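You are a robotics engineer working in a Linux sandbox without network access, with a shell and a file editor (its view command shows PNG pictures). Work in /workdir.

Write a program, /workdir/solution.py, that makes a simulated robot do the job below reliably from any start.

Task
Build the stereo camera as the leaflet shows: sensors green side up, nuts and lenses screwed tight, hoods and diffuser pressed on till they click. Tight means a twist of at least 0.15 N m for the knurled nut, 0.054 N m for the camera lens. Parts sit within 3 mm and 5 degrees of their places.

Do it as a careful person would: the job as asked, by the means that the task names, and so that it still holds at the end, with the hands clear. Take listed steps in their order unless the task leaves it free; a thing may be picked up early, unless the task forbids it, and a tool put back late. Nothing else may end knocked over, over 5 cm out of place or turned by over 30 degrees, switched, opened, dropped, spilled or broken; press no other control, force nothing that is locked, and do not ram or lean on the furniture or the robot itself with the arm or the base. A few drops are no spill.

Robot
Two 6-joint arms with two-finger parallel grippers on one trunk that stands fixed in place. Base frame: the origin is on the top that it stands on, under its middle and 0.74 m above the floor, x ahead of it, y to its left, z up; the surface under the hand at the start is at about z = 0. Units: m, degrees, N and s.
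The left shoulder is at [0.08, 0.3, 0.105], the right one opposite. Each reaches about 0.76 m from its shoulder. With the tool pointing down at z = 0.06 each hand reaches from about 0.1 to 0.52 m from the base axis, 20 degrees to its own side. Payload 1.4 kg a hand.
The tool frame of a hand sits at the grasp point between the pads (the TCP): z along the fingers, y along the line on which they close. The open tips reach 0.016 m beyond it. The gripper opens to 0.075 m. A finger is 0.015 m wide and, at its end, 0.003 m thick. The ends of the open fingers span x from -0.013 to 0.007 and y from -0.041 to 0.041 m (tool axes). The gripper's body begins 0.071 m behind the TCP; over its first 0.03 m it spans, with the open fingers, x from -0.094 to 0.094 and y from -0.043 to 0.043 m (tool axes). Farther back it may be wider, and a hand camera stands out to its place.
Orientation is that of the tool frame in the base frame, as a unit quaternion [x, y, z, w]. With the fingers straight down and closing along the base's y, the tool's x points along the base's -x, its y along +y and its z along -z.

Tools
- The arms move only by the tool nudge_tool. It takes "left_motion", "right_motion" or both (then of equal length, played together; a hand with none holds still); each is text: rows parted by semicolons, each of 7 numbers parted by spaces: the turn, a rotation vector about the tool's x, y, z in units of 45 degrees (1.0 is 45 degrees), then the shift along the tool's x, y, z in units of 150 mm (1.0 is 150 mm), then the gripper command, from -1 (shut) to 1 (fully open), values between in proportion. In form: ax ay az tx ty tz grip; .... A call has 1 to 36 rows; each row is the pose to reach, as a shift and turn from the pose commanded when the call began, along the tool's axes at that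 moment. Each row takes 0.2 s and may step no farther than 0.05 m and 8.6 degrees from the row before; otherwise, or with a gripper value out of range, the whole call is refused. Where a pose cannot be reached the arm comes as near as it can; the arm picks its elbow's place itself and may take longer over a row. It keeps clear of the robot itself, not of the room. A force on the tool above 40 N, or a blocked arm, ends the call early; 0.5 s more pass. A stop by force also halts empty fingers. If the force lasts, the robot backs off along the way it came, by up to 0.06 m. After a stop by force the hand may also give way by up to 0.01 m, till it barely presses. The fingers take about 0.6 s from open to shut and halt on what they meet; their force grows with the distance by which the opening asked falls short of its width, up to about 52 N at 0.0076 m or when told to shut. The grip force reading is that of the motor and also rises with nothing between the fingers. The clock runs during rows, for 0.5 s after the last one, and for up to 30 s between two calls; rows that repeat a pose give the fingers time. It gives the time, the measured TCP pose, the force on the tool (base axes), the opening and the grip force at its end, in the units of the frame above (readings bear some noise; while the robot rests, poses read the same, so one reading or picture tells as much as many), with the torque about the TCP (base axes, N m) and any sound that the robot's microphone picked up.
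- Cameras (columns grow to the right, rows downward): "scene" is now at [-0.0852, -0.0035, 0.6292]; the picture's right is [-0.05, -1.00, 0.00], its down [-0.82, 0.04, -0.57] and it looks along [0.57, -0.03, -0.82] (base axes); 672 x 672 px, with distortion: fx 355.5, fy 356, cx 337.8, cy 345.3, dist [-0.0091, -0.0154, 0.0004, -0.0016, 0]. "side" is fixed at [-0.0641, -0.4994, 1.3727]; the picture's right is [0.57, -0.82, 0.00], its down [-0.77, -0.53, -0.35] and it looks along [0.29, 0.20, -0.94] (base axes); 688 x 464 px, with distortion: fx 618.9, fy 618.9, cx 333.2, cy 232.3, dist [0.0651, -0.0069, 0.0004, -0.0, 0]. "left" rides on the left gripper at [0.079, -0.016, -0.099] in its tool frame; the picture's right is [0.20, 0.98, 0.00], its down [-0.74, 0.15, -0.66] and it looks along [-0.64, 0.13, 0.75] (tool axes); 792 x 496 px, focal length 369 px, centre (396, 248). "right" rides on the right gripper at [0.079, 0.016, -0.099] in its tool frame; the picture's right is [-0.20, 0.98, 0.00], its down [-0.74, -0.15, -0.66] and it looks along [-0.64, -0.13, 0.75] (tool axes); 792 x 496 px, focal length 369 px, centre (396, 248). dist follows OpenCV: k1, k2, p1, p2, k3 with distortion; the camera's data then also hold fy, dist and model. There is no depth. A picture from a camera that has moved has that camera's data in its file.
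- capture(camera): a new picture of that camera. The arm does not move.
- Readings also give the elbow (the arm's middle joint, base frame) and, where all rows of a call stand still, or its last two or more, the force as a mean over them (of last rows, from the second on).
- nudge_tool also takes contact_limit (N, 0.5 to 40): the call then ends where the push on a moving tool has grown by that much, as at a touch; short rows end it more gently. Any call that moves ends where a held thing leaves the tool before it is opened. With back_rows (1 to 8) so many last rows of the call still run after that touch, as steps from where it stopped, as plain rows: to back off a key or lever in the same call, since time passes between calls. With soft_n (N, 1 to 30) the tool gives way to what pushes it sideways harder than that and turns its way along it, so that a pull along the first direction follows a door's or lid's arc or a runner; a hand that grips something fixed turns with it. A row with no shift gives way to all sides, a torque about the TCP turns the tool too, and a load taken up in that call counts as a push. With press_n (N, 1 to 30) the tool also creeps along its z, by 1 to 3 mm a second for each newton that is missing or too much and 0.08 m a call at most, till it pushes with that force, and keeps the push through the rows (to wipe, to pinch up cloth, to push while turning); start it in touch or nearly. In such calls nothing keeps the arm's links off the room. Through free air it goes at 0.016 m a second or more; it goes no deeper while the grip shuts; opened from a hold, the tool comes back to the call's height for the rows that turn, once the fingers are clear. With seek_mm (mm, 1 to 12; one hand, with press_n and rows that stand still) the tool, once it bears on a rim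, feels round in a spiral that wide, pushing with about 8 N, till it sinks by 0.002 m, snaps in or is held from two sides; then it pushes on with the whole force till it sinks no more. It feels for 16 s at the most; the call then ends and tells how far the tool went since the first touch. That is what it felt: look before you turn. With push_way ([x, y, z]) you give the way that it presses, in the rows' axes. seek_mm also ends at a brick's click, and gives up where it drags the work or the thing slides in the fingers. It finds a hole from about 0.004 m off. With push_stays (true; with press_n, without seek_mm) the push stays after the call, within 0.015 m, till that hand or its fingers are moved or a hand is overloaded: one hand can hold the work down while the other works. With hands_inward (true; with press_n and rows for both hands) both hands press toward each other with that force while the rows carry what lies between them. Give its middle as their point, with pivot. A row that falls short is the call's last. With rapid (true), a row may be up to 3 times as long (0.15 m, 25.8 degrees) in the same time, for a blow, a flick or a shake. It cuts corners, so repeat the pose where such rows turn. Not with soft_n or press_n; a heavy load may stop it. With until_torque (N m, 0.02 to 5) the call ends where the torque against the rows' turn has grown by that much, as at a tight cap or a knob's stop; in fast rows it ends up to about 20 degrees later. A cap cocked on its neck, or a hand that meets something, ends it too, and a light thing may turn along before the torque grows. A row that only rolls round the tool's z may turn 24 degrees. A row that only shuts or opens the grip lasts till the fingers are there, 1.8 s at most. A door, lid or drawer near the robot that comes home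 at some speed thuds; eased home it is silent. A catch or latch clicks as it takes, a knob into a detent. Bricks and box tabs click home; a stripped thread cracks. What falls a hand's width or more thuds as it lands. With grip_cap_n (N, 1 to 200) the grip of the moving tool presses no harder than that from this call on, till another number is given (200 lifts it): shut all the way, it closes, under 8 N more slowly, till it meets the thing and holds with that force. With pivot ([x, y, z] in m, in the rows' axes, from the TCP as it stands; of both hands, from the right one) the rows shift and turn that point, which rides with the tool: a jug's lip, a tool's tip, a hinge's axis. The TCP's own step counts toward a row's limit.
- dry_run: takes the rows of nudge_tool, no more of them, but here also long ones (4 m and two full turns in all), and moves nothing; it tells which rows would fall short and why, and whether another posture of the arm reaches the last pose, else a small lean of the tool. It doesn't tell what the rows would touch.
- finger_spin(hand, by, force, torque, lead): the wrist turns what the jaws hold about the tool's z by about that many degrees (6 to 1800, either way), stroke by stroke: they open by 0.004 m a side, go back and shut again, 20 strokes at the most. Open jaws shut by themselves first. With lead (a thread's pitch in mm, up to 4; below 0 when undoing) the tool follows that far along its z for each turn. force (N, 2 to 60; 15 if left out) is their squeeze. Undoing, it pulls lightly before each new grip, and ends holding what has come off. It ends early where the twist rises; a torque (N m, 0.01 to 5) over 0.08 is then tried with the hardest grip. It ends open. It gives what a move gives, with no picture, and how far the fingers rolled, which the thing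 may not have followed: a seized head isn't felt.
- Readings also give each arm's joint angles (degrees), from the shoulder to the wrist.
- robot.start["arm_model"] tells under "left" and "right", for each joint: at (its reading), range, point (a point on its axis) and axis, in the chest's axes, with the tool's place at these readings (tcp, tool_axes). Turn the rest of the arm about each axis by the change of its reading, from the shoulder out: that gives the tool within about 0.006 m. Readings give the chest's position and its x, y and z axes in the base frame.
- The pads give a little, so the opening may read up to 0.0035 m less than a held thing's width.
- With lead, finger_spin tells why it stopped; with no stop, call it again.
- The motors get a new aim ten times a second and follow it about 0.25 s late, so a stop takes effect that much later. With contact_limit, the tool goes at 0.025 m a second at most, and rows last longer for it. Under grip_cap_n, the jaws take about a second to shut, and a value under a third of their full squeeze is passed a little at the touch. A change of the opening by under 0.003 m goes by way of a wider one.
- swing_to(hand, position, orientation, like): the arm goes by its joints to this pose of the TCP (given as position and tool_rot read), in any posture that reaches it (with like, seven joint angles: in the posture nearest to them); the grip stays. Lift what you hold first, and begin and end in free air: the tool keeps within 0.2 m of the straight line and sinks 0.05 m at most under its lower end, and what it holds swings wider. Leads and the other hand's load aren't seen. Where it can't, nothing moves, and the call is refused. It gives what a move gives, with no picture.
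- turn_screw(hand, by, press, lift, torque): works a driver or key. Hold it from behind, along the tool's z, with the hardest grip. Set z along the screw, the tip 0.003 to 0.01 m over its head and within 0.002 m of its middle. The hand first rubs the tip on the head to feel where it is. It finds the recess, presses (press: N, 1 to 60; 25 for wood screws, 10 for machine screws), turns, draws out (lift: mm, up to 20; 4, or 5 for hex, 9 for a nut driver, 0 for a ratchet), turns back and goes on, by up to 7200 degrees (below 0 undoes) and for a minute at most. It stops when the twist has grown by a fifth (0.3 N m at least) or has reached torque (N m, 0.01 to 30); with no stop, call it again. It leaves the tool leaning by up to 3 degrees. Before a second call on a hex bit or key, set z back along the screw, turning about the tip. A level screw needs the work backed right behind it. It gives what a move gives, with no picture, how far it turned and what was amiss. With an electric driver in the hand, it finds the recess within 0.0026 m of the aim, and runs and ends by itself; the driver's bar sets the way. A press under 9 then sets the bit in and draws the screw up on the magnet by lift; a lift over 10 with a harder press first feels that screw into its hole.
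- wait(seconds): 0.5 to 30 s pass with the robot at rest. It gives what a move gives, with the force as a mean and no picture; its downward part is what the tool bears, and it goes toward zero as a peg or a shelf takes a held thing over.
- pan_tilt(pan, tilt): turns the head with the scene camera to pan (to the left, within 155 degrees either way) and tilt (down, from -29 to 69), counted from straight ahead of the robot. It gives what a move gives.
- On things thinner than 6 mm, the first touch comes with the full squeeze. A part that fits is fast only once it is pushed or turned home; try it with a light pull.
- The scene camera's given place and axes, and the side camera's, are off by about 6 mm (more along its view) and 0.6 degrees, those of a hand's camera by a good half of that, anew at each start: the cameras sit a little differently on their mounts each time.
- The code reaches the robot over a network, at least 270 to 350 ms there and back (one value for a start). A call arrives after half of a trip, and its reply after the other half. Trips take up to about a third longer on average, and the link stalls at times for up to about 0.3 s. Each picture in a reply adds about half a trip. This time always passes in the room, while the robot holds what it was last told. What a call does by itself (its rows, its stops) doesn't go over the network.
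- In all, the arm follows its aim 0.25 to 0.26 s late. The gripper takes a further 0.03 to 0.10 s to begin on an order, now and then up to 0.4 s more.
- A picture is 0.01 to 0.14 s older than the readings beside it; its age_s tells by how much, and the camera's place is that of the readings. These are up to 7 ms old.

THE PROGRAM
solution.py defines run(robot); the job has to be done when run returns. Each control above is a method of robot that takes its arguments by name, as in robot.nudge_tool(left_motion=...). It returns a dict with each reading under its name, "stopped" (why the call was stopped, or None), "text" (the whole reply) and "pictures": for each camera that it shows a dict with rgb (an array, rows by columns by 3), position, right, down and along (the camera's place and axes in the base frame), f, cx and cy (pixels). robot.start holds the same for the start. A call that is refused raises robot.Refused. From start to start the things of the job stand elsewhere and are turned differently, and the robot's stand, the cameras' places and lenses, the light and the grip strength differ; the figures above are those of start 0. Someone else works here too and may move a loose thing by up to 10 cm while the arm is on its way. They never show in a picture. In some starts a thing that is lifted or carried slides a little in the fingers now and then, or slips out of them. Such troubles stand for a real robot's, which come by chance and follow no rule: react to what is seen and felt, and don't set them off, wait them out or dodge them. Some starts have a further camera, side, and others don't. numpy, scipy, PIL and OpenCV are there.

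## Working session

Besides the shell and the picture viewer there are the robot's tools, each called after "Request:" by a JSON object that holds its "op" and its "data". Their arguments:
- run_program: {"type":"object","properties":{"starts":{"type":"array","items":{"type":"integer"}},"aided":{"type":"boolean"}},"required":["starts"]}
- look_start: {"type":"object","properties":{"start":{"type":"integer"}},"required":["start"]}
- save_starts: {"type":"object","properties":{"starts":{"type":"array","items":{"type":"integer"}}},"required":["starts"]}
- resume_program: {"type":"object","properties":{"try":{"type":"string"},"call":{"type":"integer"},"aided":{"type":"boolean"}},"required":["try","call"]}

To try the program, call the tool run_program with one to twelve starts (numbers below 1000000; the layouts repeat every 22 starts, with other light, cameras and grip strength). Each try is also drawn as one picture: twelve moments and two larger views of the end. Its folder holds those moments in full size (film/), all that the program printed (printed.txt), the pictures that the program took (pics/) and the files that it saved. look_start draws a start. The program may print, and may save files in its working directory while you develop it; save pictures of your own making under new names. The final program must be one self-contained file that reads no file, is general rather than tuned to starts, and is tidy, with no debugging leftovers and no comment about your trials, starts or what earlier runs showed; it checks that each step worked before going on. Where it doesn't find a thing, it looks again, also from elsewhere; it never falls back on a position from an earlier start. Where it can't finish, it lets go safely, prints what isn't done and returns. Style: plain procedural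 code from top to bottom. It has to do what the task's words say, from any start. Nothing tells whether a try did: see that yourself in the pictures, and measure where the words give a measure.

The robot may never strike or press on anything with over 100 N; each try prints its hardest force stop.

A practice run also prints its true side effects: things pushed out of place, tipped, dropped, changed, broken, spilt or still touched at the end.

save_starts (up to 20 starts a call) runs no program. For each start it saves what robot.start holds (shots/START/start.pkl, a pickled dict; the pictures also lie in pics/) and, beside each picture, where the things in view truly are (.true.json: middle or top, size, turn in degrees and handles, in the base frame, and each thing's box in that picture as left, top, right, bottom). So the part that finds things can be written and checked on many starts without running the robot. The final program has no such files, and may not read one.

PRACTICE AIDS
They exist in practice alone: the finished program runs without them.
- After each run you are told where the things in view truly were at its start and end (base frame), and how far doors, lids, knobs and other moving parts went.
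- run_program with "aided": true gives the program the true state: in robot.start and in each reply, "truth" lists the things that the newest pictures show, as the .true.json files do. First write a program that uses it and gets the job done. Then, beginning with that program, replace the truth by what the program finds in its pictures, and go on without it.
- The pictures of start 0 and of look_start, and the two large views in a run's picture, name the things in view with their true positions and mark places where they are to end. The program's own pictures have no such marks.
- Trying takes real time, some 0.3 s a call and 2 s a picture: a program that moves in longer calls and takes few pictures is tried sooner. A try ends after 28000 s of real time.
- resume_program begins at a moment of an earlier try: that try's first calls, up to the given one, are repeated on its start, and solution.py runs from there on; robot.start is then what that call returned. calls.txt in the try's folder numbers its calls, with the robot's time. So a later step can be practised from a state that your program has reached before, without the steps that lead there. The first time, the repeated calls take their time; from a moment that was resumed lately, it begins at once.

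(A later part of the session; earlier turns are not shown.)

```bash
cd /workdir; cat src/e_views.py src/f_detect.py
```

```text
# ---------------------------------------------------------------- pictures and calibration

def given_pose(picture):
    axes = np.c_[picture["right"], picture["down"], picture["along"]]
    return frame(Rotation.from_matrix(axes).as_matrix(), 1000 * np.array(picture["position"]))


def camera_motion(shot):
    """Where a shot's camera stood, and how that moves with each of its errors (shift, turn)."""
    owner = shot.owner
    if owner.hand is None:
        T = shot.given @ twist(owner.error)
        axes, centre = T[:3, :3].T, T[:3, 3]
        return T, np.block([[axes, 0 * axes], [np.cross(centre, axes), axes]])
    tool, points, axes = true_chain(owner, shot.q, shot.load)
    joints, unit = np.c_[np.cross(points, axes), axes], np.eye(3)
    return tool @ owner.mount, np.block([[joints], [joints[1:5] * shot.load[:, None]], [unit, 0 * unit],
                                         [np.cross(arm_base(owner.hand), unit), unit]])


def refresh(view):
    """Brings a view up to date with the calibration."""
    place_camera(view, camera_motion(view.shot)[0])
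    view.covered = np.zeros(view.rgb.shape[:2], bool)
    if view.shot.owner.hand:
        view.tool = view.pose @ inverse(view.shot.owner.mount)
        view.covered = gripper_mask(view, view.tool, view.opening)
    return view


def look(world, owner):
    """Takes a picture with an arm's camera or with the head's."""
    name = owner.hand or "scene"
    picture = world.robot.capture(camera=name)["pictures"][name]
    rgb, f, centre = picture["rgb"], picture["f"], np.array([picture["cx"], picture["cy"]]) - 0.5
    if "dist" in picture:
        lens = [np.array([[f, 0, centre[0]], [0, fy, centre[1]], [0, 0, 1]]) for fy in (picture["fy"], f)]
        rgb = cv2.undistort(rgb, lens[0], np.array(picture["dist"]), None, lens[1])
    shot = Record(owner=owner, given=given_pose(picture), f=f, centre=centre)
    view = Record(shot=shot, rgb=rgb, f=f, centre=centre, tones=tones_of(rgb),
                  joints={hand: joints_for(hand, arm.reading) for hand, arm in world.arms.items()},
                  smooth=cv2.GaussianBlur(np.sqrt(rgb.astype(np.float32) + 8) * 16, (0, 0), 0.7))
    if owner.hand:
        shot.q = joints_for(owner.hand, shot.given @ inverse(owner.given_mount))
        shot.load = gravity_load(owner.hand, shot.q)
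        view.opening = owner.opening
    return refresh(view)


def add_sighting(world, view, thing, T):
    """Records that a thing on the table shows as if it stood at T."""
    points = np.array([[0, 0, 0.7 * thing.kind.height]])
    if "plate" in thing.kind.name:
        points = visible_edges(view, thing.kind.shape, T)[0]
        points = points[np.argsort(points[:, 0])[np.linspace(0, len(points) - 1, 6).astype(int)]]
    for point, pixel in zip(points, project(view, apply(T, points))[0]):
        world.sightings.append(Record(shot=view.shot, spot=thing.spot, point=point, pixel=pixel))


def calibrate(world, rounds=3):
    """Finds the errors of arms and head, and the things' places, that best explain all sightings."""
    seen = world.sightings
    owners = [*world.arms.values(), world.head]
    spots = list({id(s.spot): s.spot for s in seen}.values())
    shots = {id(s.shot): s.shot for s in seen}
    sizes = [len(o.error) for o in owners] + [3] * len(spots)
    columns = {id(item): np.arange(end - size, end)
               for item, size, end in zip(owners + spots, sizes, np.cumsum(sizes))}
    prior = np.concatenate([o.sigma for o in owners] + [(200, 200, 0.5)] * len(spots)) ** -2.0
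    f = np.array([s.shot.f for s in seen])
    measured = np.array([s.pixel - s.shot.centre for s in seen]) / f[:, None]
    for number in range(rounds):
        cameras = {key: camera_motion(shot) for key, shot in shots.items()}
        C = np.array([cameras[id(s.shot)][0] for s in seen])
        X = np.array([apply(s.spot.pose, s.point) for s in seen])
        moves = np.zeros((len(seen), 3, len(prior)))
        for s, x, move in zip(seen, X, moves):
            motion, arm = cameras[id(s.shot)][1], x - s.spot.pose[:3, 3]
            skew = np.array([[0, -x[2], x[1]], [x[2], 0, -x[0]], [-x[1], x[0], 0]])
            move[:, columns[id(s.shot.owner)]] = skew @ motion[:, 3:].T - motion[:, :3].T
            move[:2, columns[id(s.spot)]] = (1, 0, -arm[1]), (0, 1, arm[0])
        local = np.einsum("nji,nj->ni", C[:, :3, :3], X - C[:, :3, 3])
        moves = np.einsum("nji,njk->nik", C[:, :3, :3], moves)
        expected = local[:, :2] / local[:, 2:]
        noise = np.hypot(0.0025, 0.4 / local[:, 2:])
        misfit = (measured - expected) / noise
        J = (moves[:, :2] - expected[:, :, None] * moves[:, 2:]) / (local[:, 2:] * noise)[:, :, None]
        weights = np.repeat(1 / (1 + (length(misfit) / (2 * 2 ** (rounds - 1 - number))) ** 2), 2)
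        J, errors = J.reshape(-1, len(prior)), np.concatenate([o.error for o in owners] + [np.zeros(3 * len(spots))])
        step = np.linalg.solve(J.T @ (J * weights[:, None]) + np.diag(prior),
                               J.T @ (weights * misfit.ravel()) - prior * errors)
        for owner in owners:
            owner.error = owner.error + step[columns[id(owner)]]
        for spot in spots:
            dx, dy, dyaw = step[columns[id(spot)]]
            spot.pose = pose(dx, dy) @ spot.pose @ pose(yaw=dyaw)
    return length(misfit)


def calibrate_mount(arm, view):
    """Finds the camera's place on the hand from the fingers' outline; False if that is not clear."""
    sigma = (3, 3, 3, 0.3 * DEG, 0.3 * DEG, 0.3 * DEG)
    fits = [fit_edges(view, lambda T: finger_edges(view, view.opening, T),
                      twist([*depth * view.pose[:3, 2], 0, 0, 0]) @ view.tool, sigma, search=25)
            for depth in (-6, 0, 6)]
    tool, support, _ = max(fits, key=lambda fit: fit[1])
    if support > 0.7:
        arm.mount = inverse(tool) @ view.pose
    return support > 0.7


def new_world(robot):
    start = robot.start
    world = Record(robot=robot, arms={}, things=[], sightings=[], surveyed=False,
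                   head=Record(hand=None, error=np.zeros(6), sigma=np.r_[5, 5, 8, np.full(3, 0.6 * DEG)]),
                   leaflet=None, heights=new_map(TALL), work_kind=KINDS["back plate"], work_yaw=0.0,
                   to_do=[(step, place) for step in STEPS for place in step.places],
                   placed=False, lost=None, clicks=0, aim=None, failed=[], seater=None)
    for hand in SIDE:
        world.arms[hand] = Record(hand=hand, error=np.zeros(16), sigma=ARM_ERROR, grip=1.0, load=None)
    note(world, start)
    for hand, arm in world.arms.items():
        arm.command, arm.aim_is_exact = arm.reading, False
        arm.mount = arm.given_mount = inverse(arm.reading) @ given_pose(start["pictures"][hand])
    return world


# ---------------------------------------------------------------- finding things in pictures

CELL, MAP_CORNER, MAP_SIZE = 2.0, np.array([-400.0, -950.0]), (700, 950)
LEAFLET = np.array([(0, -210, 0), (0, 210, 0), (149, 210, 257), (149, -210, 257),
                    (185, -210, 0), (185, 210, 0)], float)
BALL = np.array([p / length(p) for p in np.mgrid[-1:2, -1:2, -1:2].reshape(3, -1).T if p.any()])


def tones_of(rgb):
    """Brightness, redness and greenness of each pixel against those of the blue table top."""
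    logs = np.log(cv2.GaussianBlur(rgb.astype(np.float32), (0, 0), 0.7) + 8)
    tones = logs @ np.float32([[1 / 3, 1, -0.5], [1 / 3, 0, 1], [1 / 3, -1, -0.5]])
    bright, red, green = tones[::4, ::4].reshape(-1, 3).T
    bluish = (bright > 3.9) & (red < -0.12) & (red > -0.6) & (green > 0) & (green < -0.4 * red)
    if bluish.sum() < 200:
        return tones - np.float32([4.85, -0.28, 0.06])
    return tones - np.median(np.c_[bright, red, green][bluish], axis=0).astype(np.float32)


def likeness(tones, colour):
    best = 0
    for ranges in COLOURS[colour]:
        low, high = np.float32(ranges[::2]), np.float32(ranges[1::2])
        off = [(channel - np.clip(channel, a, b)) / np.float32(soft)
               for channel, a, b, soft in zip(cv2.split(tones), low, high, (0.15, 0.06, 0.035))]
        best = np.maximum(best, cv2.exp(-np.minimum(off[0] ** 2 + off[1] ** 2 + off[2] ** 2, 20)))
    return best


def to_cells(xy):
    return (np.asarray(xy)[..., :2] - MAP_CORNER) / CELL


def from_above(view, image, z=0.0, step=1):
    """An image of a view laid out on the map (every step-th cell), as if all it shows were at the height z."""
    lens = np.array([[view.f, 0, view.centre[0]], [0, view.f, view.centre[1]], [0, 0, 1]])
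    plane = np.array([[CELL * step, 0, MAP_CORNER[0]], [0, CELL * step, MAP_CORNER[1]], [0, 0, z], [0, 0, 1]])
    H = lens @ view.inverse[:3] @ plane
    columns, rows = MAP_SIZE[0] // step, MAP_SIZE[1] // step
    laid = cv2.warpPerspective(np.float32(image), H, (columns, rows), flags=cv2.INTER_LINEAR | cv2.WARP_INVERSE_MAP)
    depth = np.float32(H[2, 0] * np.arange(columns)) + np.float32(H[2, 1] * np.arange(rows)[:, None] + H[2, 2])
    return laid * ((depth > 30) & (depth < 3.2 * (view.pose[2, 3] - z)))


def fill_hull(image, pixels, value):
    corners = np.round(np.clip(pixels, -5000, 5000) * 8).astype(np.int32)
    cv2.fillConvexPoly(image, cv2.convexHull(corners), value, shift=3)


def rim(e, z, grow=0.0):
    """The corners of a solid's cross-section at the height z."""
    angles = np.arange(16) * np.pi / 8
    unit = [(-1, -1), (1, -1), (1, 1), (-1, 1)] if e.kind == "box" else np.c_[np.cos(angles), np.sin(angles)]
    return np.c_[np.multiply(unit, (e.a + grow, e.b + grow)) + (e.x, e.y), np.full(len(unit), z)]


def corners_of(e, grow=0.0):
    return np.vstack([rim(e, e.z0, grow), rim(e, e.z1, grow)])


def painted(view, shape, T, size):
    """The shape's silhouette in a square view, and the part of it that has each colour."""
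    names = [ANY, *COLOURS]
    labels, eye = np.zeros((size, size), np.uint8), apply(inverse(T), view.pose[:3, 3])
    for e in sorted(shape, key=lambda e: e.z1 * np.sign(eye[2])):
        if e.z1 > e.z0:
            fill_hull(labels, project(view, apply(T, corners_of(e)))[0], 1 + names.index(e.side))
        if eye[2] > e.z1:
            fill_hull(labels, project(view, apply(T, rim(e, e.z1)))[0], 1 + names.index(e.top))
    return labels > 0, {names[k - 1]: labels == k for k in np.unique(labels) if k > 1}


def match_colours(view, kind, poses, reach):
    """Of the poses, each shifted by up to reach, the one that best fits the colours; and how well."""
    middle = apply(poses[0], (0, 0, kind.shape[0].z1 / 2))
    scale = max(1.1, kind.radius / 40)
    half, slide = int((np.hypot(kind.radius, kind.height * 0.75) + 8) / scale), int(np.ceil(reach / scale))
    along = middle - view.pose[:3, 3]
    right = np.cross(view.pose[:3, 1], along)
    axes = np.array([v / length(v) for v in (right, np.cross(along, right), along)]).T
    patch = Record(f=length(along) / scale, centre=np.full(2, float(half)))
    place_camera(patch, frame(axes, view.pose[:3, 3]))
    grid = np.dstack([*np.meshgrid(*[np.arange(-half - slide, half + slide + 1) / patch.f] * 2)])
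    source = project(view, apply(patch.pose, 100 * np.dstack([grid, np.ones(grid.shape[:2])])))[0].astype(np.float32)
    tones = cv2.remap(view.tones, source, None, cv2.INTER_LINEAR)
    seen = cv2.remap(np.uint8(~view.covered), source, None, cv2.INTER_NEAREST) > 0
    maps = {colour: np.where(seen, likeness(tones, colour), np.float32(0.5))
            for colour in {"table", "wood"} | {c for e in kind.shape for c in (e.top, e.side) if c}}
    ground = np.maximum(maps["table"], maps["wood"] * (1.0 if kind.rest else 0.5))

    def share(likely, mask):
        return cv2.matchTemplate(likely, np.float32(mask / mask.sum()), cv2.TM_CCORR)

    best = 0.0, poses[0]
    for T in poses:
        silhouette, colours = painted(patch, kind.shape, T, 2 * half + 1)
        away = cv2.distanceTransform(np.uint8(~silhouette), cv2.DIST_L2, 3)
        weights = {colour: np.sqrt(mask.sum()) for colour, mask in colours.items()}
        score = sum(weights[c] * share(maps[c], colours[c]) for c in colours) / sum(weights.values())
        score = score * share(ground, (away > 1.5) & (away < 5))
        row, column = np.unravel_index(score.argmax(), score.shape)
        if score.max() > best[0]:
            moved = on_level(patch, patch.centre + (column - slide, row - slide), middle[2]) - middle
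            best = score.max(), pose(*moved) @ T
    return best


def seeds_of(view, kind):
    """Places within reach where the picture has a blob of the kind's colour and size, with table round it."""
    for colour in {kind.colour, "table"} - set(view.likely):
        view.likely[colour] = likeness(view.tones, colour) * ~view.covered
    step = 2 if kind.radius < 50 else 5
    blob, ground = (from_above(view, view.likely[colour], kind.rest + 0.7 * kind.shape[0].z1, step)
                    for colour in (kind.colour, "table"))
    size = int(1.9 * kind.radius / CELL / step) | 1
    near = cv2.GaussianBlur(cv2.blur(blob, (size, size)), (0, 0), size / 6)
    wide = 2 * size + 9
    peaks = ((near == cv2.dilate(near, np.ones((size // 2 | 1,) * 2))) & (near > 0.12)
             & (cv2.blur(ground, (wide, wide)) > 0.25) & (near > 1.5 * cv2.blur(blob, (wide, wide))))
    seeds = np.argwhere(peaks)[:, ::-1] * step * CELL + MAP_CORNER
    return [seed for seed in seeds if min(length(seed - arm_base(hand)[:2]) for hand in SIDE) < 830]


def table_sigma(kind, place=4.0, height=0.5):
    """How far a thing that stands on the table may be from where it is expected."""
    return place, place, height, 0.3 * DEG, 0.3 * DEG, 4 * DEG if kind.period else 1e-3


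def detect(view, kinds, around=None):
    """The things of these kinds that a view shows, best first; around = (place, distance) limits the search."""
    found, view.likely = [], {}
    for kind in kinds:
        yaws = np.arange(0, kind.period or 0.01, min(4.5 / kind.radius, 15 * DEG) if kind.radius < 50 else 4 * DEG)
        for seed in seeds_of(view, kind):
            if around is None or length(seed - around[0][:2]) < around[1]:
                colours, T = match_colours(view, kind, [pose(*seed, kind.rest, yaw) for yaw in yaws],
                                           5 + 0.3 * kind.radius)
                if colours > 0.4:
                    T, edges, _ = fit_shape(view, kind.shape, T, table_sigma(kind), reaches=(3, 2, 1.5))
                    found.append(Record(kind=kind, pose=T, colours=colours, edges=edges,
                                        score=0.7 * colours + 0.3 * edges, thing=None,
                                        grain=length(T[:3, 3] - view.pose[:3, 3]) / view.f))
    kept = []
    for one in sorted(found, key=lambda one: -one.score):
        if not any(overlap(one.kind, one.pose, other.kind, other.pose) for other in kept):
            kept.append(one)
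    return kept


def overlap(kind, T, other, U):
    """Whether the bodies of two things at T and U would lie in each other."""
    if other.radius > kind.radius:
        return overlap(other, U, kind, T)
    x, y, _ = np.abs(apply(inverse(T), U[:3, 3]))
    return np.hypot(max(0, x - kind.shape[0].a + kind.width / 2), y) < 0.45 * (kind.width + other.width)


def sample(view, image, points):
    """An image of a view at the pixels of points (rows x columns x 3); zero outside it."""
    pixels, depth = project(view, points)
    return cv2.remap(image, np.float32(pixels), None, cv2.INTER_LINEAR) * (depth > 50)


def find_wall(views, corners):
    """Of the table's sides, the one that has the wall over it: the pose of its middle, x into the wall."""
    layers = [(2 * likeness(view.tones, "wall") - 0.5) * ~view.covered for view in views]
    sides = []
    for a, b, c in zip(corners, np.roll(corners, 1, axis=0), np.roll(corners, 2, axis=0)):
        strip = np.array([np.linspace((*a, z), (*b, z), 40) for z in (40, 80, 120, 160)])
        score = sum(sample(view, layer, strip).sum() for view, layer in zip(views, layers))
        sides.append((score, pose(*(a + b) / 2, 0, np.arctan2(*(b - c)[::-1]))))
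    return max(sides, key=lambda side: side[0])[1]


def find_leaflet(views, wall):
    """The pose of the leaflet's foot. It stands before the wall, with paper on its face and table before it."""
    def on_face(across, up):
        return np.array([(u * 0.5, a, u * 0.866) for a in across for u in up])

    across, up = np.linspace(-195, 195, 9), np.linspace(12, 285, 7)
    face, foot = on_face(across, up), on_face(across, [0]) - (15, 0, 0)
    beside = np.vstack([on_face((-225, 225), up[2:]), on_face(across, [312])])
    layers = []
    for view in views:
        paper = cv2.morphologyEx(likeness(view.tones, "paper"), cv2.MORPH_CLOSE, np.ones((9, 9)))
        table = likeness(view.tones, "table")
        layers.append([cv2.GaussianBlur(layer * ~view.covered, (0, 0), 2)
                       for layer in (2 * paper - 1 - table, 4 * table - 2 - 2 * paper, 0.45 - 1.5 * paper)])

    def best_of(xs, ys, yaws):
        best, places = (-np.inf,), np.array([(x, y, 0) for x in xs for y in ys], np.float32)
        for yaw in yaws:
            score = sum(sample(view, image, apply(wall, places[:, None] + apply(pose(yaw=yaw), points))).sum(1)
                        for view, images in zip(views, layers) for image, points in zip(images, (face, foot, beside)))
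            best = max(best, (score.max(), *places[score.argmax(), :2], yaw))
        return best[1:]

    x, y, yaw = best_of(np.arange(-300, -180, 12), np.arange(-400, 400, 16), np.arange(-16, 17, 4) * DEG)
    steps = np.arange(-4, 5) * 3
    x, y, yaw = best_of(x + steps, y + steps, yaw + steps * 0.25 * DEG)
    return wall @ pose(x, y, 0, yaw)


def fill_solid(view, mask, corners):
    """Marks where a convex solid shows, as far as it lies before the camera."""
    pixels, depth = project(view, corners)
    if depth.min() <= 25 < depth.max():
        pixels, depth = project(view, np.linspace(corners[:, None], corners[None], 12).reshape(-1, 3))
    if depth.max() > 25:
        fill_hull(mask, pixels[depth > 25], 1)


def cover(world, view):
    """Marks the pixels of a view where the robot or the leaflet is in the way."""
    mask = np.uint8(view.covered)
    balls = [robot_balls(hand, q)[:8 if hand == view.shot.owner.hand else None] for hand, q in view.joints.items()]
    solids = [ball[:3] + (ball[3] + 4) * BALL for ball in np.vstack([MAST, *balls])]
    solids += [corners_of(foot, 5) for foot in ARM_FEET]
    if world.leaflet is not None:
        solids.append(apply(world.leaflet, LEAFLET * (1, 1.03, 1.03)))
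    for corners in solids:
        fill_solid(view, mask, corners)
    view.covered = mask > 0
    return view
```

```bash
cd /workdir; cat src/g_space.py
```

```text
# ---------------------------------------------------------------- room to move

CRUISE = 60.0  # an empty hand keeps this far from the table
CARRY = 20.0  # a part is carried this low, where nothing is in its way
LEVELS = (130, 100, 80, 60, 45, 30, 20, 10, 0)
TALL = 160.0  # the height assumed where no picture tells
OUTWARD = (40, 20, 0, -20, 60, 80)  # bearings for a parked arm, in degrees


def finger_cloud():
    """Points on the +y finger and its carriage, counted from its pad."""
    points = []
    for z in (TIP, 12.8, 6, 0, -6, -12.6, -20, -28, -35, -50, -71):
        back = np.interp(-z, (-TIP, -12.8, 35, 50), (0, -6.6, -49, -94))
        thickness = np.interp(-z, (-TIP, 12.6, 50), (2.7, 7.5, 27))
        points += [(x, y, z) for x in np.linspace(back, 6.4, 3 + int(-back / 11)) for y in (0, thickness)]
    return np.array(points)


FINGER_CLOUD = finger_cloud()
HAND_BODY = np.mgrid[-94:6:4j, -43:43:3j, -95:-71:2j].reshape(3, -1).T
HAND_CAMERA = np.mgrid[-12:12:3j, -12:12:3j, -22:0:2j].reshape(3, -1).T


def hand_points(arm, opening, load=None):
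    """Points on a hand and on what it holds, in the tool's frame."""
    points = [(FINGER_CLOUD + (0, opening / 2, 0)) * (1, side, 1) for side in (-1, 1)]
    points += [HAND_BODY, apply(arm.mount, HAND_CAMERA)]
    if load:
        points.append(apply(load.pose, outline(load.kind.shape, np.array([1e3, 0, 1e3]), 14)[:, :3]))
    return np.vstack(points)


def new_map(value=0.0):
    return np.full(MAP_SIZE[::-1], value, np.float32)


def map_at(image, points):
    column, row = np.clip(np.round(to_cells(points)).astype(int), 0, np.array(MAP_SIZE) - 1).T
    return image[row, column]


def map_points(mask, step=1):
    return np.argwhere(mask[::step, ::step])[:, ::-1] * step * CELL + MAP_CORNER


def widened(image, margin):
    return cv2.dilate(image, cv2.getStructuringElement(cv2.MORPH_ELLIPSE, (2 * int(margin / CELL) + 1,) * 2))


def without_slivers(image, width):
    return cv2.morphologyEx(np.float32(image), cv2.MORPH_OPEN, np.ones((int(width / CELL) | 1,) * 2))


def carve(world, view):
    """Lowers the map of heights to the lines along which a view shows bare table, a wooden rest or a flat part."""
    bare, wood = (np.uint8(likeness(view.tones, colour) * ~view.covered > 0.5) for colour in ("table", "wood"))
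    low = cv2.morphologyEx(bare | np.uint8(without_slivers(wood, 6)), cv2.MORPH_CLOSE, np.ones((3, 3)))
    bare = cv2.erode(bare, np.ones((2, 2)))
    for thing in world.things:
        if thing.kind.height < 10:
            fill_solid(view, low, apply(thing.spot.pose, corners_of(thing.kind.shape[0], 2)))
    for z in LEVELS:
        if z < view.pose[2, 3] - 40:
            clear = from_above(view, low * ~view.covered if z >= 30 else bare, z) > 0.5
            np.minimum(world.heights, z, out=world.heights, where=clear)


def map_room(world, views):
    """Finds the table top, and the planes that bound the wall and the leaflet before it."""
    patches = np.uint8(without_slivers(world.heights == 0, 30))
    _, labels, stats, _ = cv2.connectedComponentsWithStats(patches)
    largest = labels == 1 + stats[1:, cv2.CC_STAT_AREA].argmax()
    corners = cv2.boxPoints(cv2.minAreaRect(np.float32(map_points(largest))))
    world.table = new_map()
    fill_hull(world.table, to_cells(corners), 1)
    wall = find_wall(views, corners)
    world.leaflet = find_leaflet(views, wall)
    faces = [(-0.866, 0, 0.5, 0), (0.99, 0, 0.139, -183), (0, 1, 0, -210), (0, -1, 0, -210), (0, 0, 1, -257)]
    world.solids = [faces @ inverse(world.leaflet), [(-1, 0, 0, 10)] @ inverse(wall)]


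def heights_of(placed):
    """A map of the heights of shapes, each given with its pose."""
    heights = new_map()
    solids = [apply(T, corners_of(e)) for shape, T in placed for e in shape if e.z1 > e.z0]
    for corners in sorted(solids, key=lambda corners: corners[:, 2].max()):
        fill_hull(heights, to_cells(corners), corners[:, 2].max())
    return heights


def obstacles(world, without=None, idle=False):
    """What is in the way: height maps with a tight and a wide margin, and a map of unknown things.

    With idle, each arm reckons with the other one as parked.
    """
    feet = [(ARM_FEET + [rod(0, 0, 0, 20, 60, ANY)], pose())]
    things = [(thing.kind.shape, thing.spot.pose) for thing in world.things]
    explained = heights_of(feet + things + [([rod(60, y, 0, 1, 62, ANY) for y in (-300, 300)], pose())])
    fill_hull(explained, to_cells(apply(world.leaflet, LEAFLET)), 1)
    unknown = without_slivers(world.heights * world.table * (widened(explained, 6) == 0), 6)
    known = heights_of(feet + [placed for placed, thing in zip(things, world.things) if thing is not without])
    postures = [arm.rest if idle else joints_for(arm.hand, arm.reading) for arm in world.arms.values()]
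    others = [np.vstack([MAST, robot_balls(hand, q)]) for hand, q in zip(world.arms, postures)]
    return Record(tight=widened(np.maximum(known, without_slivers(unknown * (unknown > 45), 14)), 2),
                  wide=widened(np.maximum(known, unknown), 14), unknown=unknown,
                  solids=world.solids, others=dict(zip(world.arms, others[::-1])), failed=world.failed)


def lack_of_height(space, arm, balls):
    """How far balls (x, y, z, radius) must rise to travel safely."""
    floor = CARRY if arm.load else CRUISE
    return (np.maximum(map_at(space.wide, balls) + 12, floor) - balls[:, 2] + balls[:, 3]).max()


def hand_balls(arm, q, points):
    return np.c_[apply(true_chain(arm, q, gravity_load(arm.hand, q))[0], points), np.zeros(len(points))]


def intrusion(space, arm, q, points, tight=False):
    """How deep the arm at these readings, with these points on its hand, reaches into anything."""
    hand, links = hand_balls(arm, q, points), arm_balls(arm.hand, q)
    balls = np.vstack([hand, links[4:]])
    if tight:
        depths = [(map_at(space.tight, balls) - 0.5 - balls[:, 2] + balls[:, 3]).max()]
    else:
        depths = [lack_of_height(space, arm, balls)]
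    depths += [((5 if tight else 18) + balls[:, 3] - (balls[:, :3] @ faces[:, :3].T + faces[:, 3]).max(1)).max()
               for faces in space.solids]
    for some, others, margin in ((balls[::-3], space.others[arm.hand], 0), (hand, links[:8], 2)):
        gaps = length(some[:, None, :3] - others[:, :3]) - some[:, 3:] - others[:, 3]
        depths.append(margin + (0 if tight else 12) - gaps.min())
    return max(depths)


def ladder(space, arm, T, points, way=UP):
    """Poses from T out along a way, leaned where the arm is short, till the hand is above everything."""
    poses = []
    for distance in np.arange(0, 200, 5):
        U = within_reach(arm, pose(*distance * way) @ T)
        if U is None:
            break
        poses.append(U)
        if lack_of_height(space, arm, np.c_[apply(U, points), np.zeros(len(points))]) <= 0:
            break
    return poses


def rise(world, space, arm, way=UP):
    """Lifts the hand till it is above everything."""
    poses = ladder(space, arm, true_pose(arm, arm.command), hand_points(arm, arm.opening, arm.load), way)
    if len(poses) > 1:
        follow(world, arm, poses[:0:-2][::-1])


def by_joints(hand, stations, step):
    """Joint angles from station to station, by which the tool moves about step at a time."""
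    out = [stations[0]]
    for a, b in zip(stations, stations[1:]):
        fine = [chain(hand, q)[0] for q in np.linspace(a, b, 9)]
        distance, turned = np.max([apart(A, B) for A, B in zip(fine, fine[1:])], axis=0) * 8
        out += list(np.linspace(a, b, 2 + int(max(distance / step, turned / (7 * DEG))))[1:])
    return out


def low_routes(space, arm, start, goal, points):
    """Ways on which a held part keeps close over what lies under it, the lowest and shortest first."""
    middle, choices = chain(arm.hand, (start + goal) / 2)[0], []
    aside = min(70, 0.3 * apart(chain(arm.hand, start)[0], chain(arm.hand, goal)[0])[0])
    for x, y in np.mgrid[-2:3, -2:3].reshape(2, -1).T * aside if aside > 20 else [(0, 0)]:
        via = joints_for(arm.hand, pose(x, y) @ middle)
        if slack(via) > 0:
            way = by_joints(arm.hand, [start, via, goal], 18)
            lacks = np.array([lack_of_height(space, arm, hand_balls(arm, q, points)) for q in way])
            apart_by = np.abs(np.subtract.outer(*[range(len(way))] * 2))
            lacks = (lacks - 15 * np.maximum(apart_by - 1, 0)).max(1)
            poses = [raised(chain(arm.hand, q)[0], lack + 1) for q, lack in zip(way, lacks)]
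            choices.append((sum(T[2, 3] for T in poses), poses))
    for _, poses in sorted(choices, key=lambda choice: choice[0])[:8]:
        yield [joints_for(arm.hand, T) for T in poses] + [goal]


def high_routes(hand, start, goal):
    """Ways between two sets of joint angles, the shortest detours first."""
    def drawn_in(q, share, roll):
        return np.r_[q[:5] + share * np.r_[0, DEG * np.array([-20, 20, -8, 0]) - q[1:5]], roll]

    detours = [[]] + [[q - (0, lift * DEG, 0, 0, 0, 0) for q in (start, goal)] for lift in (3, 7, 14)]
    detours += [[drawn_in(start, share, first), drawn_in(goal, share, second)]
                for share in (0.3, 0.6, 1.0) for first, second in ((start[5], goal[5]), (0, 0))]
    random = np.random.default_rng(0)
    detours += [[drawn_in(q, random.uniform(0, 1), random.uniform(-1.6, 1.6)) + random.normal(0, 12 * DEG, 6)
                 for q in (start, goal)] for _ in range(40)]
    for stations in detours:
        yield by_joints(hand, [start, *stations, goal], 34)


def routes(space, arm, goal, points):
    """Free ways to the goal's joint angles. Next to its ends, a way may be as narrow as they are."""
    start, narrow = joints_for(arm.hand, arm.command), []
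    ends = np.maximum([intrusion(space, arm, q, points) for q in (start, goal)], 0)
    for ways in (low_routes(space, arm, start, goal, points) if arm.load else [], high_routes(arm.hand, start, goal)):
        for way in ways:
            if min(slack(q) for q in way) < min(0, slack(start)):
                continue
            places = np.array([chain(arm.hand, q)[0][:3, 3] for q in way])
            allowed = 2 + (ends * (length(places[:, None] - places[[0, -1]]) < 80)).max(1)
            depths = np.array([intrusion(space, arm, q, points) for q in way])
            if (depths <= allowed).all():
                yield way
            elif (depths <= allowed + 10).all():
                narrow.append((np.maximum(depths - allowed, 0).sum(), way))
    yield from (way for _, way in sorted(narrow, key=lambda choice: choice[0])[:4])


def travel(world, space, arm, goal, opening=None, then=()):
    """Takes the hand up and over to the goal's joint angles, if the robot also admits the poses to follow then."""
    rise(world, space, arm)
    if not arm.aim_is_exact:
        take_aim(world, arm, arm.command)
    after = [reading_for(arm, T) for T in then]
    for way in routes(space, arm, goal, hand_points(arm, max(arm.opening, opening or 0), arm.load)):
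        commands = [chain(arm.hand, q)[0] for q in way]
        admitted = admits(world, arm, commands + after)
        if admitted == len(commands + after):
            if not play(world, arm, commands, opening):
                raise Setback("the arm was stopped on its way")
            return
        if admitted >= len(commands) - 1:
            break
    raise NoWay("no free way was found")


def park(world, arm, bearings=OUTWARD, lean=-18):
    """Raises an arm out of the way, turned outward as far as there is room."""
    space, points = obstacles(world), hand_points(arm, 75)
    postures = [DEG * np.array([SIDE[arm.hand] * bearing, lean, -44 - 0.45 * lean, -8, 0, 0]) for bearing in bearings]
    arm.rest = min(postures, key=lambda q: max(0, intrusion(space, arm, q, points)))
    if np.abs(joints_for(arm.hand, arm.command) - arm.rest).max() > 3 * DEG:
        travel(world, space, arm, arm.rest)
```

```bash
cd /workdir; cat src/h_survey.py src/i_plan.py
```

```text
# ---------------------------------------------------------------- keeping track of the things

def known(world, kind):
    """The things of a kind, the most trusted first."""
    return sorted((thing for thing in world.things if thing.kind.name == kind.name), key=lambda thing: -thing.trust)


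def forget(world, things):
    world.things = [thing for thing in world.things if not any(thing is other for other in things)]


def grounded(view, one, thing):
    """The upright pose in which a detection would show as it does: as high as the thing, or else as is usual."""
    rest, middle = thing.spot.pose[2, 3] if thing else one.kind.rest, 0.7 * one.kind.shape[0].z1
    x, y, _ = on_level(view, project(view, apply(one.pose, (0, 0, middle)))[0], rest + middle)
    return pose(x, y, rest, yaw_of(one.pose))


def facing_like(kind, T, yaw):
    """Of the poses that are alike for this kind, the one nearest to a yaw."""
    lack = wrap(yaw - yaw_of(T))
    return T @ pose(yaw=lack - (wrap(lack, kind.period) if kind.period else 0))


def pair_up(world, view, found, doubt):
    """Pairs detections with known things that lie within doubt of them and agree on a common shift."""
    pairs = [(one, thing, (grounded(view, one, thing) - thing.spot.pose)[:2, 3])
             for one in found for thing in known(world, one.kind) if one.thing is None and thing.shot is not view.shot]
    pairs = [pair for pair in pairs if length(pair[2]) < doubt + 3 * pair[0].grain]
    if not pairs:
        return
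    shifts = np.array([shift for _, _, shift in pairs])
    agreement = np.exp(-(length(shifts[:, None] - shifts) / (8 + doubt / 4)) ** 2)
    agreement = agreement[(agreement.sum(1) - length(shifts) / (4 * doubt)).argmax()]
    for k in np.argsort(-agreement):
        one, thing, _ = pairs[k]
        if agreement[k] > 0.1 and one.thing is None and thing.shot is not view.shot:
            one.thing, thing.shot = thing, view.shot
            one.pose = facing_like(one.kind, one.pose, yaw_of(thing.spot.pose))
            add_sighting(world, view, thing, one.pose)
    before = view.pose
    calibrate(world)
    place_camera(view, camera_motion(view.shot)[0])
    for one in found:
        one.pose = view.pose @ inverse(before) @ one.pose


def take_note(world, view, one):
    """Lets a detection improve the thing that it shows, or enter as a new thing in place of its rivals."""
    T, trust, thing = grounded(view, one, one.thing), one.score - 0.1 * one.grain, one.thing
    if thing and length((T - thing.spot.pose)[:2, 3]) < 3 + 2 * one.grain:
        if trust > thing.trust and one.kind.radius < 50:
            thing.spot.pose = pose(*thing.spot.pose[:3, 3], yaw_of(T))
        thing.trust = max(thing.trust, trust)
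        return
    rivals = [other for other in world.things if other is thing or overlap(one.kind, T, other.kind, other.spot.pose)
              or (other.kind.name == one.kind.name and one.kind.radius > 50)]
    if all(trust > other.trust or other.kind.name == one.kind.name for other in rivals):
        forget(world, rivals)
        world.things.append(Record(kind=one.kind, spot=Record(pose=T), trust=trust, shot=view.shot))
        add_sighting(world, view, world.things[-1], one.pose)


def find_plate(world, view, kind, doubt):
    """Detections of a plate: followed from where it is known to be, or else looked for afresh."""
    def fitted(poses, share):
        for T in poses:
            pixels, depth = project(view, apply(T, np.linspace((-120, 0, 5), (120, 0, 5), 13)))
            if np.mean(in_picture(view, pixels) & (depth > 50)) > share:
                T, support, _ = fit_shape(view, kind.shape, T, (6, 6, 3, DEG, DEG, 3 * DEG),
                                          search=int(doubt), reaches=(6, 4, 3, 2, 1.5))
                if support > 0.62:
                    return [Record(kind=kind, pose=T, score=support, thing=None, grain=depth.mean() / view.f)]
        return []

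    last = [thing.spot.pose for thing in known(world, kind)]
    return fitted(last, 0.35) or fitted([facing_like(kind, one.pose, yaw_of(last[0]) if last else world.work_yaw)
                                         for one in detect(view, [kind]) if one.colours > 0.45], 0.6)


def shows_table(view, thing):
    """Whether a view shows bare table where the thing should stand."""
    body = thing.kind.shape[0]
    pixels, depth = project(view, apply(thing.spot.pose, rim(body, (body.z0 + body.z1) / 2, -2)))
    return (depth.min() > 50 and in_picture(view, pixels).all()
            and likeness(cv2.remap(view.tones, np.float32(pixels[None]), None, cv2.INTER_LINEAR), "table").mean() > 0.85)


def on_work(world, view, one):
    """Whether a detection is only a part that is built in already."""
    middle = apply(one.pose, [(0, 0, one.kind.height / 2)])
    return any(hidden(work.kind.shape, apply(inverse(work.spot.pose), view.pose[:3, 3]),
                      apply(inverse(work.spot.pose), middle), 2)[0] for work in known(world, world.work_kind))


def observe(world, view, around=None, doubts=(12,)):
    """Brings things, calibration and maps up to date with a view.

    doubts tell how far off the view may be at first. False if it shows too little to go by.
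    """
    kinds = list({step.kind.name: step.kind for step, _ in world.to_do}.values())
    if any(arm.load for arm in world.arms.values()):
        kinds = []
    found = [one for one in detect(cover(world, view), [kind for kind in kinds if kind.radius < 50], around)
             if one.score > 0.55 and not on_work(world, view, one)]
    for doubt in doubts:
        pair_up(world, view, found, doubt)
    if doubts[0] > 12 and view.shot.owner.hand and sum(one.thing is not None for one in found) < 2:
        return False
    for kind in [world.work_kind] + [kind for kind in kinds if kind.radius > 50]:
        found += find_plate(world, view, kind, 12)
    pair_up(world, view, found, 12)
    for one in found:
        take_note(world, view, one)
    forget(world, [thing for thing in world.things if thing.shot is not view.shot and shows_table(view, thing)])
    if world.surveyed or view.shot.owner is world.head:
        carve(world, view)
    return True


def head_views(world, pans=(0, 50, -50)):
    views = []
    for pan in pans:
        note(world, world.robot.pan_tilt(pan=pan, tilt=58))
        views.append(look(world, world.head))
    return views


def look_round(world, pans=(0, 50, -50)):
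    for view in head_views(world, pans):
        observe(world, view)


def look_at_room(world):
    """Maps the table, the wall and the leaflet anew with the head's camera; returns its views."""
    views, world.leaflet = head_views(world), None
    for view in views:
        carve(world, cover(world, view))
    map_room(world, views)
    return views


def look_behind_arms(world):
    """Leans the arms forward and looks at what they hid; returns the views."""
    views = []
    for arm in world.arms.values():
        with suppress(NoWay):
            park(world, arm, (-25, -10, 5, -40), lean=25)
        views += head_views(world, [55 * SIDE[arm.hand]])
        observe(world, views[-1])
        park(world, arm)
    return views


def look_from_aside(world, arm, targets, taken):
    """Takes a hand to a posture, unlike those taken, from which its camera sees many targets; returns which."""
    random, points, choices = np.random.default_rng(len(taken)), hand_points(arm, 75), []
    space, view = obstacles(world), Record(**vars(arm.blank))
    for _ in range(600):
        bearing, radius, z, roll, pitch = random.uniform((-2.3, 130, 95, -1.7, 0), (2.3, 560, 170, 1.7, 0.6))
        x, y, _ = arm_base(arm.hand) + radius * about(2, bearing)[:, 0]
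        T = leaned(arm.hand, tool_down(x, y, z, bearing + roll), pitch * random.integers(2))
        q = joints_for(arm.hand, T)
        if slack(q) > 8 * DEG:
            place_camera(view, T @ arm.mount)
            pixels, depth = project(view, targets)
            worth = in_picture(view, pixels) * (depth > 60) * np.minimum(1, 280 / np.maximum(depth, 1)) ** 2
            novelty = min([1.2] + [length((q - other) * (1, 1, 1, 1, 1, 0.6)) for other in taken])
            choices.append((np.sqrt(worth.sum()) * novelty, T, worth > 0.4))
    for _, T, in_view in sorted(choices, key=lambda choice: -choice[0]):
        q = joints_at(arm, T)
        if slack(q) > 0 and intrusion(space, arm, q, points) <= (0 if world.surveyed else -12):
            taken.append(q)
            travel(world, space, arm, q, 75)
            return in_view
    raise NoWay("there is no place to look from")


def calibrate_arm(world, arm):
    """Looks at the things from several sides, to learn where the hand and its camera truly are; returns the views."""
    set_opening(world, arm, 75)
    view, taken, views, mounted = look(world, arm), [], [], False
    arm.blank = Record(f=view.f, centre=view.centre, covered=view.covered)
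    for _ in range(10):
        targets = np.vstack([apply(thing.spot.pose, [(x, 0, 10)]) for thing in world.things
                             for x in ((-100, 0, 100) if thing.kind.radius > 50 else (0,))])
        with suppress(NoWay):
            look_from_aside(world, arm, targets, taken)
            view = look(world, arm)
            mounted = mounted or calibrate_mount(arm, view)
            if observe(world, refresh(view), doubts=((70, 30, 12), (35, 12), (20, 12))[min(len(views), 2)]):
                views.append(view)
        if len(views) == 5:
            break
    park(world, arm)
    return views


def look_into_shadows(world, arm):
    """Looks at the places next to parts, on an arm's side, that no picture has shown to be free."""
    taken = []
    for _ in range(3):
        places = map_points(obstacles(world).unknown > 45, 4)
        gaps = length(places[:, None] - [thing.spot.pose[:2, 3] for thing in world.things]).min(1)
        places = places[(gaps < 50) & (SIDE[arm.hand] * places[:, 1] > 0)]
        if len(places) > 4:
            with suppress(NoWay):
                look_from_aside(world, arm, np.c_[places, np.full(len(places), 10)], taken)
                observe(world, look(world, arm))
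    park(world, arm)


def survey(world):
    """Finds the things and what stands round them, and calibrates head and arms."""
    look_at_room(world)
    for arm in world.arms.values():
        above = [within_reach(arm, raised(arm.command, z)) for z in np.arange(10, 320 - arm.command[2, 3], 30)]
        follow(world, arm, [T for T in above if T is not None])
    for arm in world.arms.values():
        park(world, arm)
    for view in look_at_room(world):
        observe(world, refresh(view), doubts=(35, 12))
    earlier = look_behind_arms(world) + [view for arm in world.arms.values() for view in calibrate_arm(world, arm)]
    world.heights = new_map(TALL)
    for view in earlier:
        carve(world, cover(world, refresh(view)))
    for view in look_at_room(world):
        observe(world, refresh(view))
    world.surveyed = True
    for arm in world.arms.values():
        look_into_shadows(world, arm)


def search(world, kind):
    """Looks for a kind of thing till one is known: with the head, then with the hands into every corner."""
    for arm in world.arms.values():
        park(world, arm)
    look_round(world, (0, 50, 100, -50, -100))
    if not known(world, kind):
        look_behind_arms(world)
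    unsure = map_points(without_slivers(obstacles(world).unknown, 10), 5)
    targets = np.vstack([np.c_[unsure, np.full(len(unsure), 10)], *[thing.spot.pose[:3, 3] for thing in world.things]])
    for arm in list(world.arms.values()) * 2:
        taken = []
        for _ in range(4):
            if known(world, kind):
                return
            with suppress(NoWay):
                targets = targets[~look_from_aside(world, arm, targets, taken)]
                observe(world, look(world, arm))
        park(world, arm)
    if not known(world, kind):
        raise Setback(f"no {kind.name} was found")


# ---------------------------------------------------------------- planning grips

PITCHES = DEG * np.array([0, 12, -12, 18, -18, 24, -24, 30, -30, 35, -35, 45, 50, 54, 57])
ROOM = 12.0  # how much wider than a part the fingers open
TIP_CORNERS = np.array([(6.4, 0, 15.1), (5, 0, TIP), (-6.6, 0, 12.8)])


def grip_at(point, tip, yaw, pitch):
    """The tool's pose with its pads on either side of a point (x, y), and its lowest corner at the height tip."""
    T = tool_down(0, 0, 0, yaw, pitch)
    return pose(*point - apply(T, (0, 0, 10))[:2], tip - apply(T, TIP_CORNERS)[:, 2].min()) @ T


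def turns_of(kind):
    return [pose(yaw=yaw) for yaw in np.arange(0, 2 * np.pi - 0.01, kind.period or 15 * DEG)]


def strain(space, arm, poses, points):
    """How awkward it is for an arm to pass these poses; infinite if it cannot."""
    if any(slack(joints_for(arm.hand, T)) < -10 * DEG for T in poses):
        return np.inf
    joints = [joints_at(arm, T) for T in poses]
    least = min(slack(q) for q in joints)
    if least < 2 * DEG or any(intrusion(space, arm, q, points, tight=True) > 0 for q in joints):
        return np.inf
    hand = apply(poses[0], points)
    crowding = sum(np.mean(hand[:, 2] < map_at(heights, hand)) for heights in (space.wide, space.unknown))
    failures = sum(np.exp(-np.sum(np.divide(apart(poses[0], T), spread) ** 2))
                   for other, T in space.failed if other is arm for spread in ((40, 25 * DEG), (10, 3 * DEG)))
    return max(0, 1 - least / (14 * DEG)) + 0.1 * joints[0][5] ** 2 + 6 * crowding + 2.5 * failures


def way_in(T, top):
    """The tool's poses for taking or leaving a part at T: there, farther out, and just clear of the height top."""
    clear = np.clip((top + 8 - apply(T, TIP_CORNERS)[:, 2].min()) / -T[2, 2], 8, 45)
    return [T @ pose(z=-distance) for distance in (0, clear / 2, clear)]


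def seat_of(world, step, place):
    works = known(world, world.work_kind)
    if not works:
        raise Setback("the work is not in sight")
    return works[0].spot.pose @ pose(place, 0, step.home)


def best_seat(world, space, arm, step, place, load):
    """The least strain with which a part can be built in as it is held, and its turn on the work."""
    seat, turns, points = seat_of(world, step, place), turns_of(step.kind), hand_points(arm, load.width + ROOM)
    strains = np.array([strain(space, arm, [raised(seat @ turned @ inverse(load.pose), z) for z in (1, step.lift + 9)],
                               points) for turned in turns])
    if step.fix == "screw":
        strains += sum(0.25 * np.isinf(np.roll(strains, k)) for k in range(1, 9))
    return strains.min(), turns[strains.argmin()]


def grips(world, step, pitch, rest):
    """Each arm with each way of holding a part that rests at a height. A flat hand has to grip it higher."""
    body = apply(grip_at(np.zeros(2), rest, 0, pitch), HAND_BODY)[:, 2].min()
    tip = max(step.tip, 0.8 - rest, min(4 - body, step.kind.shape[0].z1 - 8))
    return [(arm, Record(kind=step.kind, width=width, pose=inverse(grip_at(np.zeros(2), tip, yaw * DEG, pitch))))
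            for arm in world.arms.values() for yaw, width in step.holds]


def plan_pick(world, step, place):
    """Chooses thing, arm and grip. Unless the plan is direct, the part has to be set down for the seater."""
    things = known(world, step.kind)[:sum(other is step for other, _ in world.to_do)]
    spaces = [obstacles(world, thing, idle=True) for thing in things]
    seater, best = None, Record(cost=np.inf)
    for pitch in PITCHES:
        leaning = max(pitch, -1.3 * pitch) / (12 * DEG)
        if seater and best.cost < leaning + 0.5:
            continue
        may_seat = abs(pitch) <= 24 * DEG or (seater is None and pitch <= 45 * DEG)
        for thing, space in zip(things, spaces):
            for arm, load in grips(world, step, pitch, thing.spot.pose[2, 3]):
                seat = best_seat(world, space, arm, step, place, load)[0] if may_seat else np.inf
                if seat + leaning < (seater.cost if seater else np.inf):
                    seater = Record(arm=arm, cost=seat + leaning)
                points = hand_points(arm, load.width + ROOM)
                for turned in turns_of(step.kind):
                    T = thing.spot.pose @ turned @ inverse(load.pose)
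                    poses = way_in(T, thing.spot.pose[2, 3] + step.kind.height)
                    distance, angle = apart(tool_pose(arm), T)
                    cost = (strain(space, arm, poses, points) + min(seat, 6) + leaning
                            + min(distance, 200) / 600 + angle / 4)
                    if cost < best.cost:
                        best = Record(thing=thing, arm=arm, load=load, turned=turned, poses=poses,
                                      cost=cost, direct=seat < 8)
    if seater is None or best.cost == np.inf:
        raise Setback(f"the {step.kind.name} or its place is out of reach")
    world.seater = seater.arm
    return best


def plan_drop(world, space, arm, load, lie):
    """The tool's poses for setting a load down on bare table in the attitude lie, where the seater can take it."""
    bare = (world.heights == 0) & (world.table > 0) & (space.tight == 0)
    room = CELL * cv2.distanceTransform(np.uint8(bare), cv2.DIST_L2, 3)
    spots = map_points(room > min(load.kind.radius + 15, 0.9 * room.max()), 10)
    own, seaters = (length(spots - arm_base(one.hand)[:2]) for one in (arm, world.seater or arm))
    awkward = (np.abs(seaters - 330) / 80 + np.abs(own - 360) / 200 + length(spots - arm.reading[:2, 3]) / 300
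               + np.maximum(120 - spots[:, 0], 0) / 50 - np.minimum(map_at(room, spots), 80) / 25)
    points, top = hand_points(arm, load.width + ROOM), top_of(load.kind, lie)
    for x, y in spots[np.argsort(awkward)[:120:3]]:
        ways = [way_in(pose(x, y, 2, yaw) @ lie @ inverse(load.pose), top) for yaw in np.arange(0, 360, 20) * DEG]
        strains = [strain(space, arm, poses, points) for poses in ways]
        if min(strains) < 3:
            return ways[np.argmin(strains)]
    return None


def top_of(kind, T):
    return max(apply(T, corners_of(e))[:, 2].max() for e in kind.shape)


def plan_strokes(world, space, step, place):
    """The arm, its grip, and the yaws from which and to which it can best turn a part in its seat."""
    seat, notch, best = seat_of(world, step, place), 10 * DEG, None
    for pitch in PITCHES[PITCHES < 46 * DEG]:
        for arm, load in grips(world, step, pitch, step.home):
            points = hand_points(arm, load.width + ROOM)
            poses = [seat @ pose(yaw=k * notch) @ inverse(load.pose) for k in range(36)]
            free = [strain(space, arm, [T, raised(T, 12)], points) < 3 for T in poses]
            for first in np.flatnonzero(free):
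                count = (free[first:] + free[:first] + [False]).index(False) - 1
                worth = min(count, 18) - abs(pitch) / (4 * DEG) + (apart(tool_pose(arm), seat)[0] < 120)
                if count >= 3 and (best is None or worth > best.worth):
                    best = Record(arm=arm, load=load, worth=worth, start=(first + count) * notch, span=count * notch)
        if best and best.worth >= 15 - abs(pitch) / (4 * DEG):
            break
    if best is None:
        raise Setback(f"the {step.kind.name} is out of reach for turning")
    return best
```

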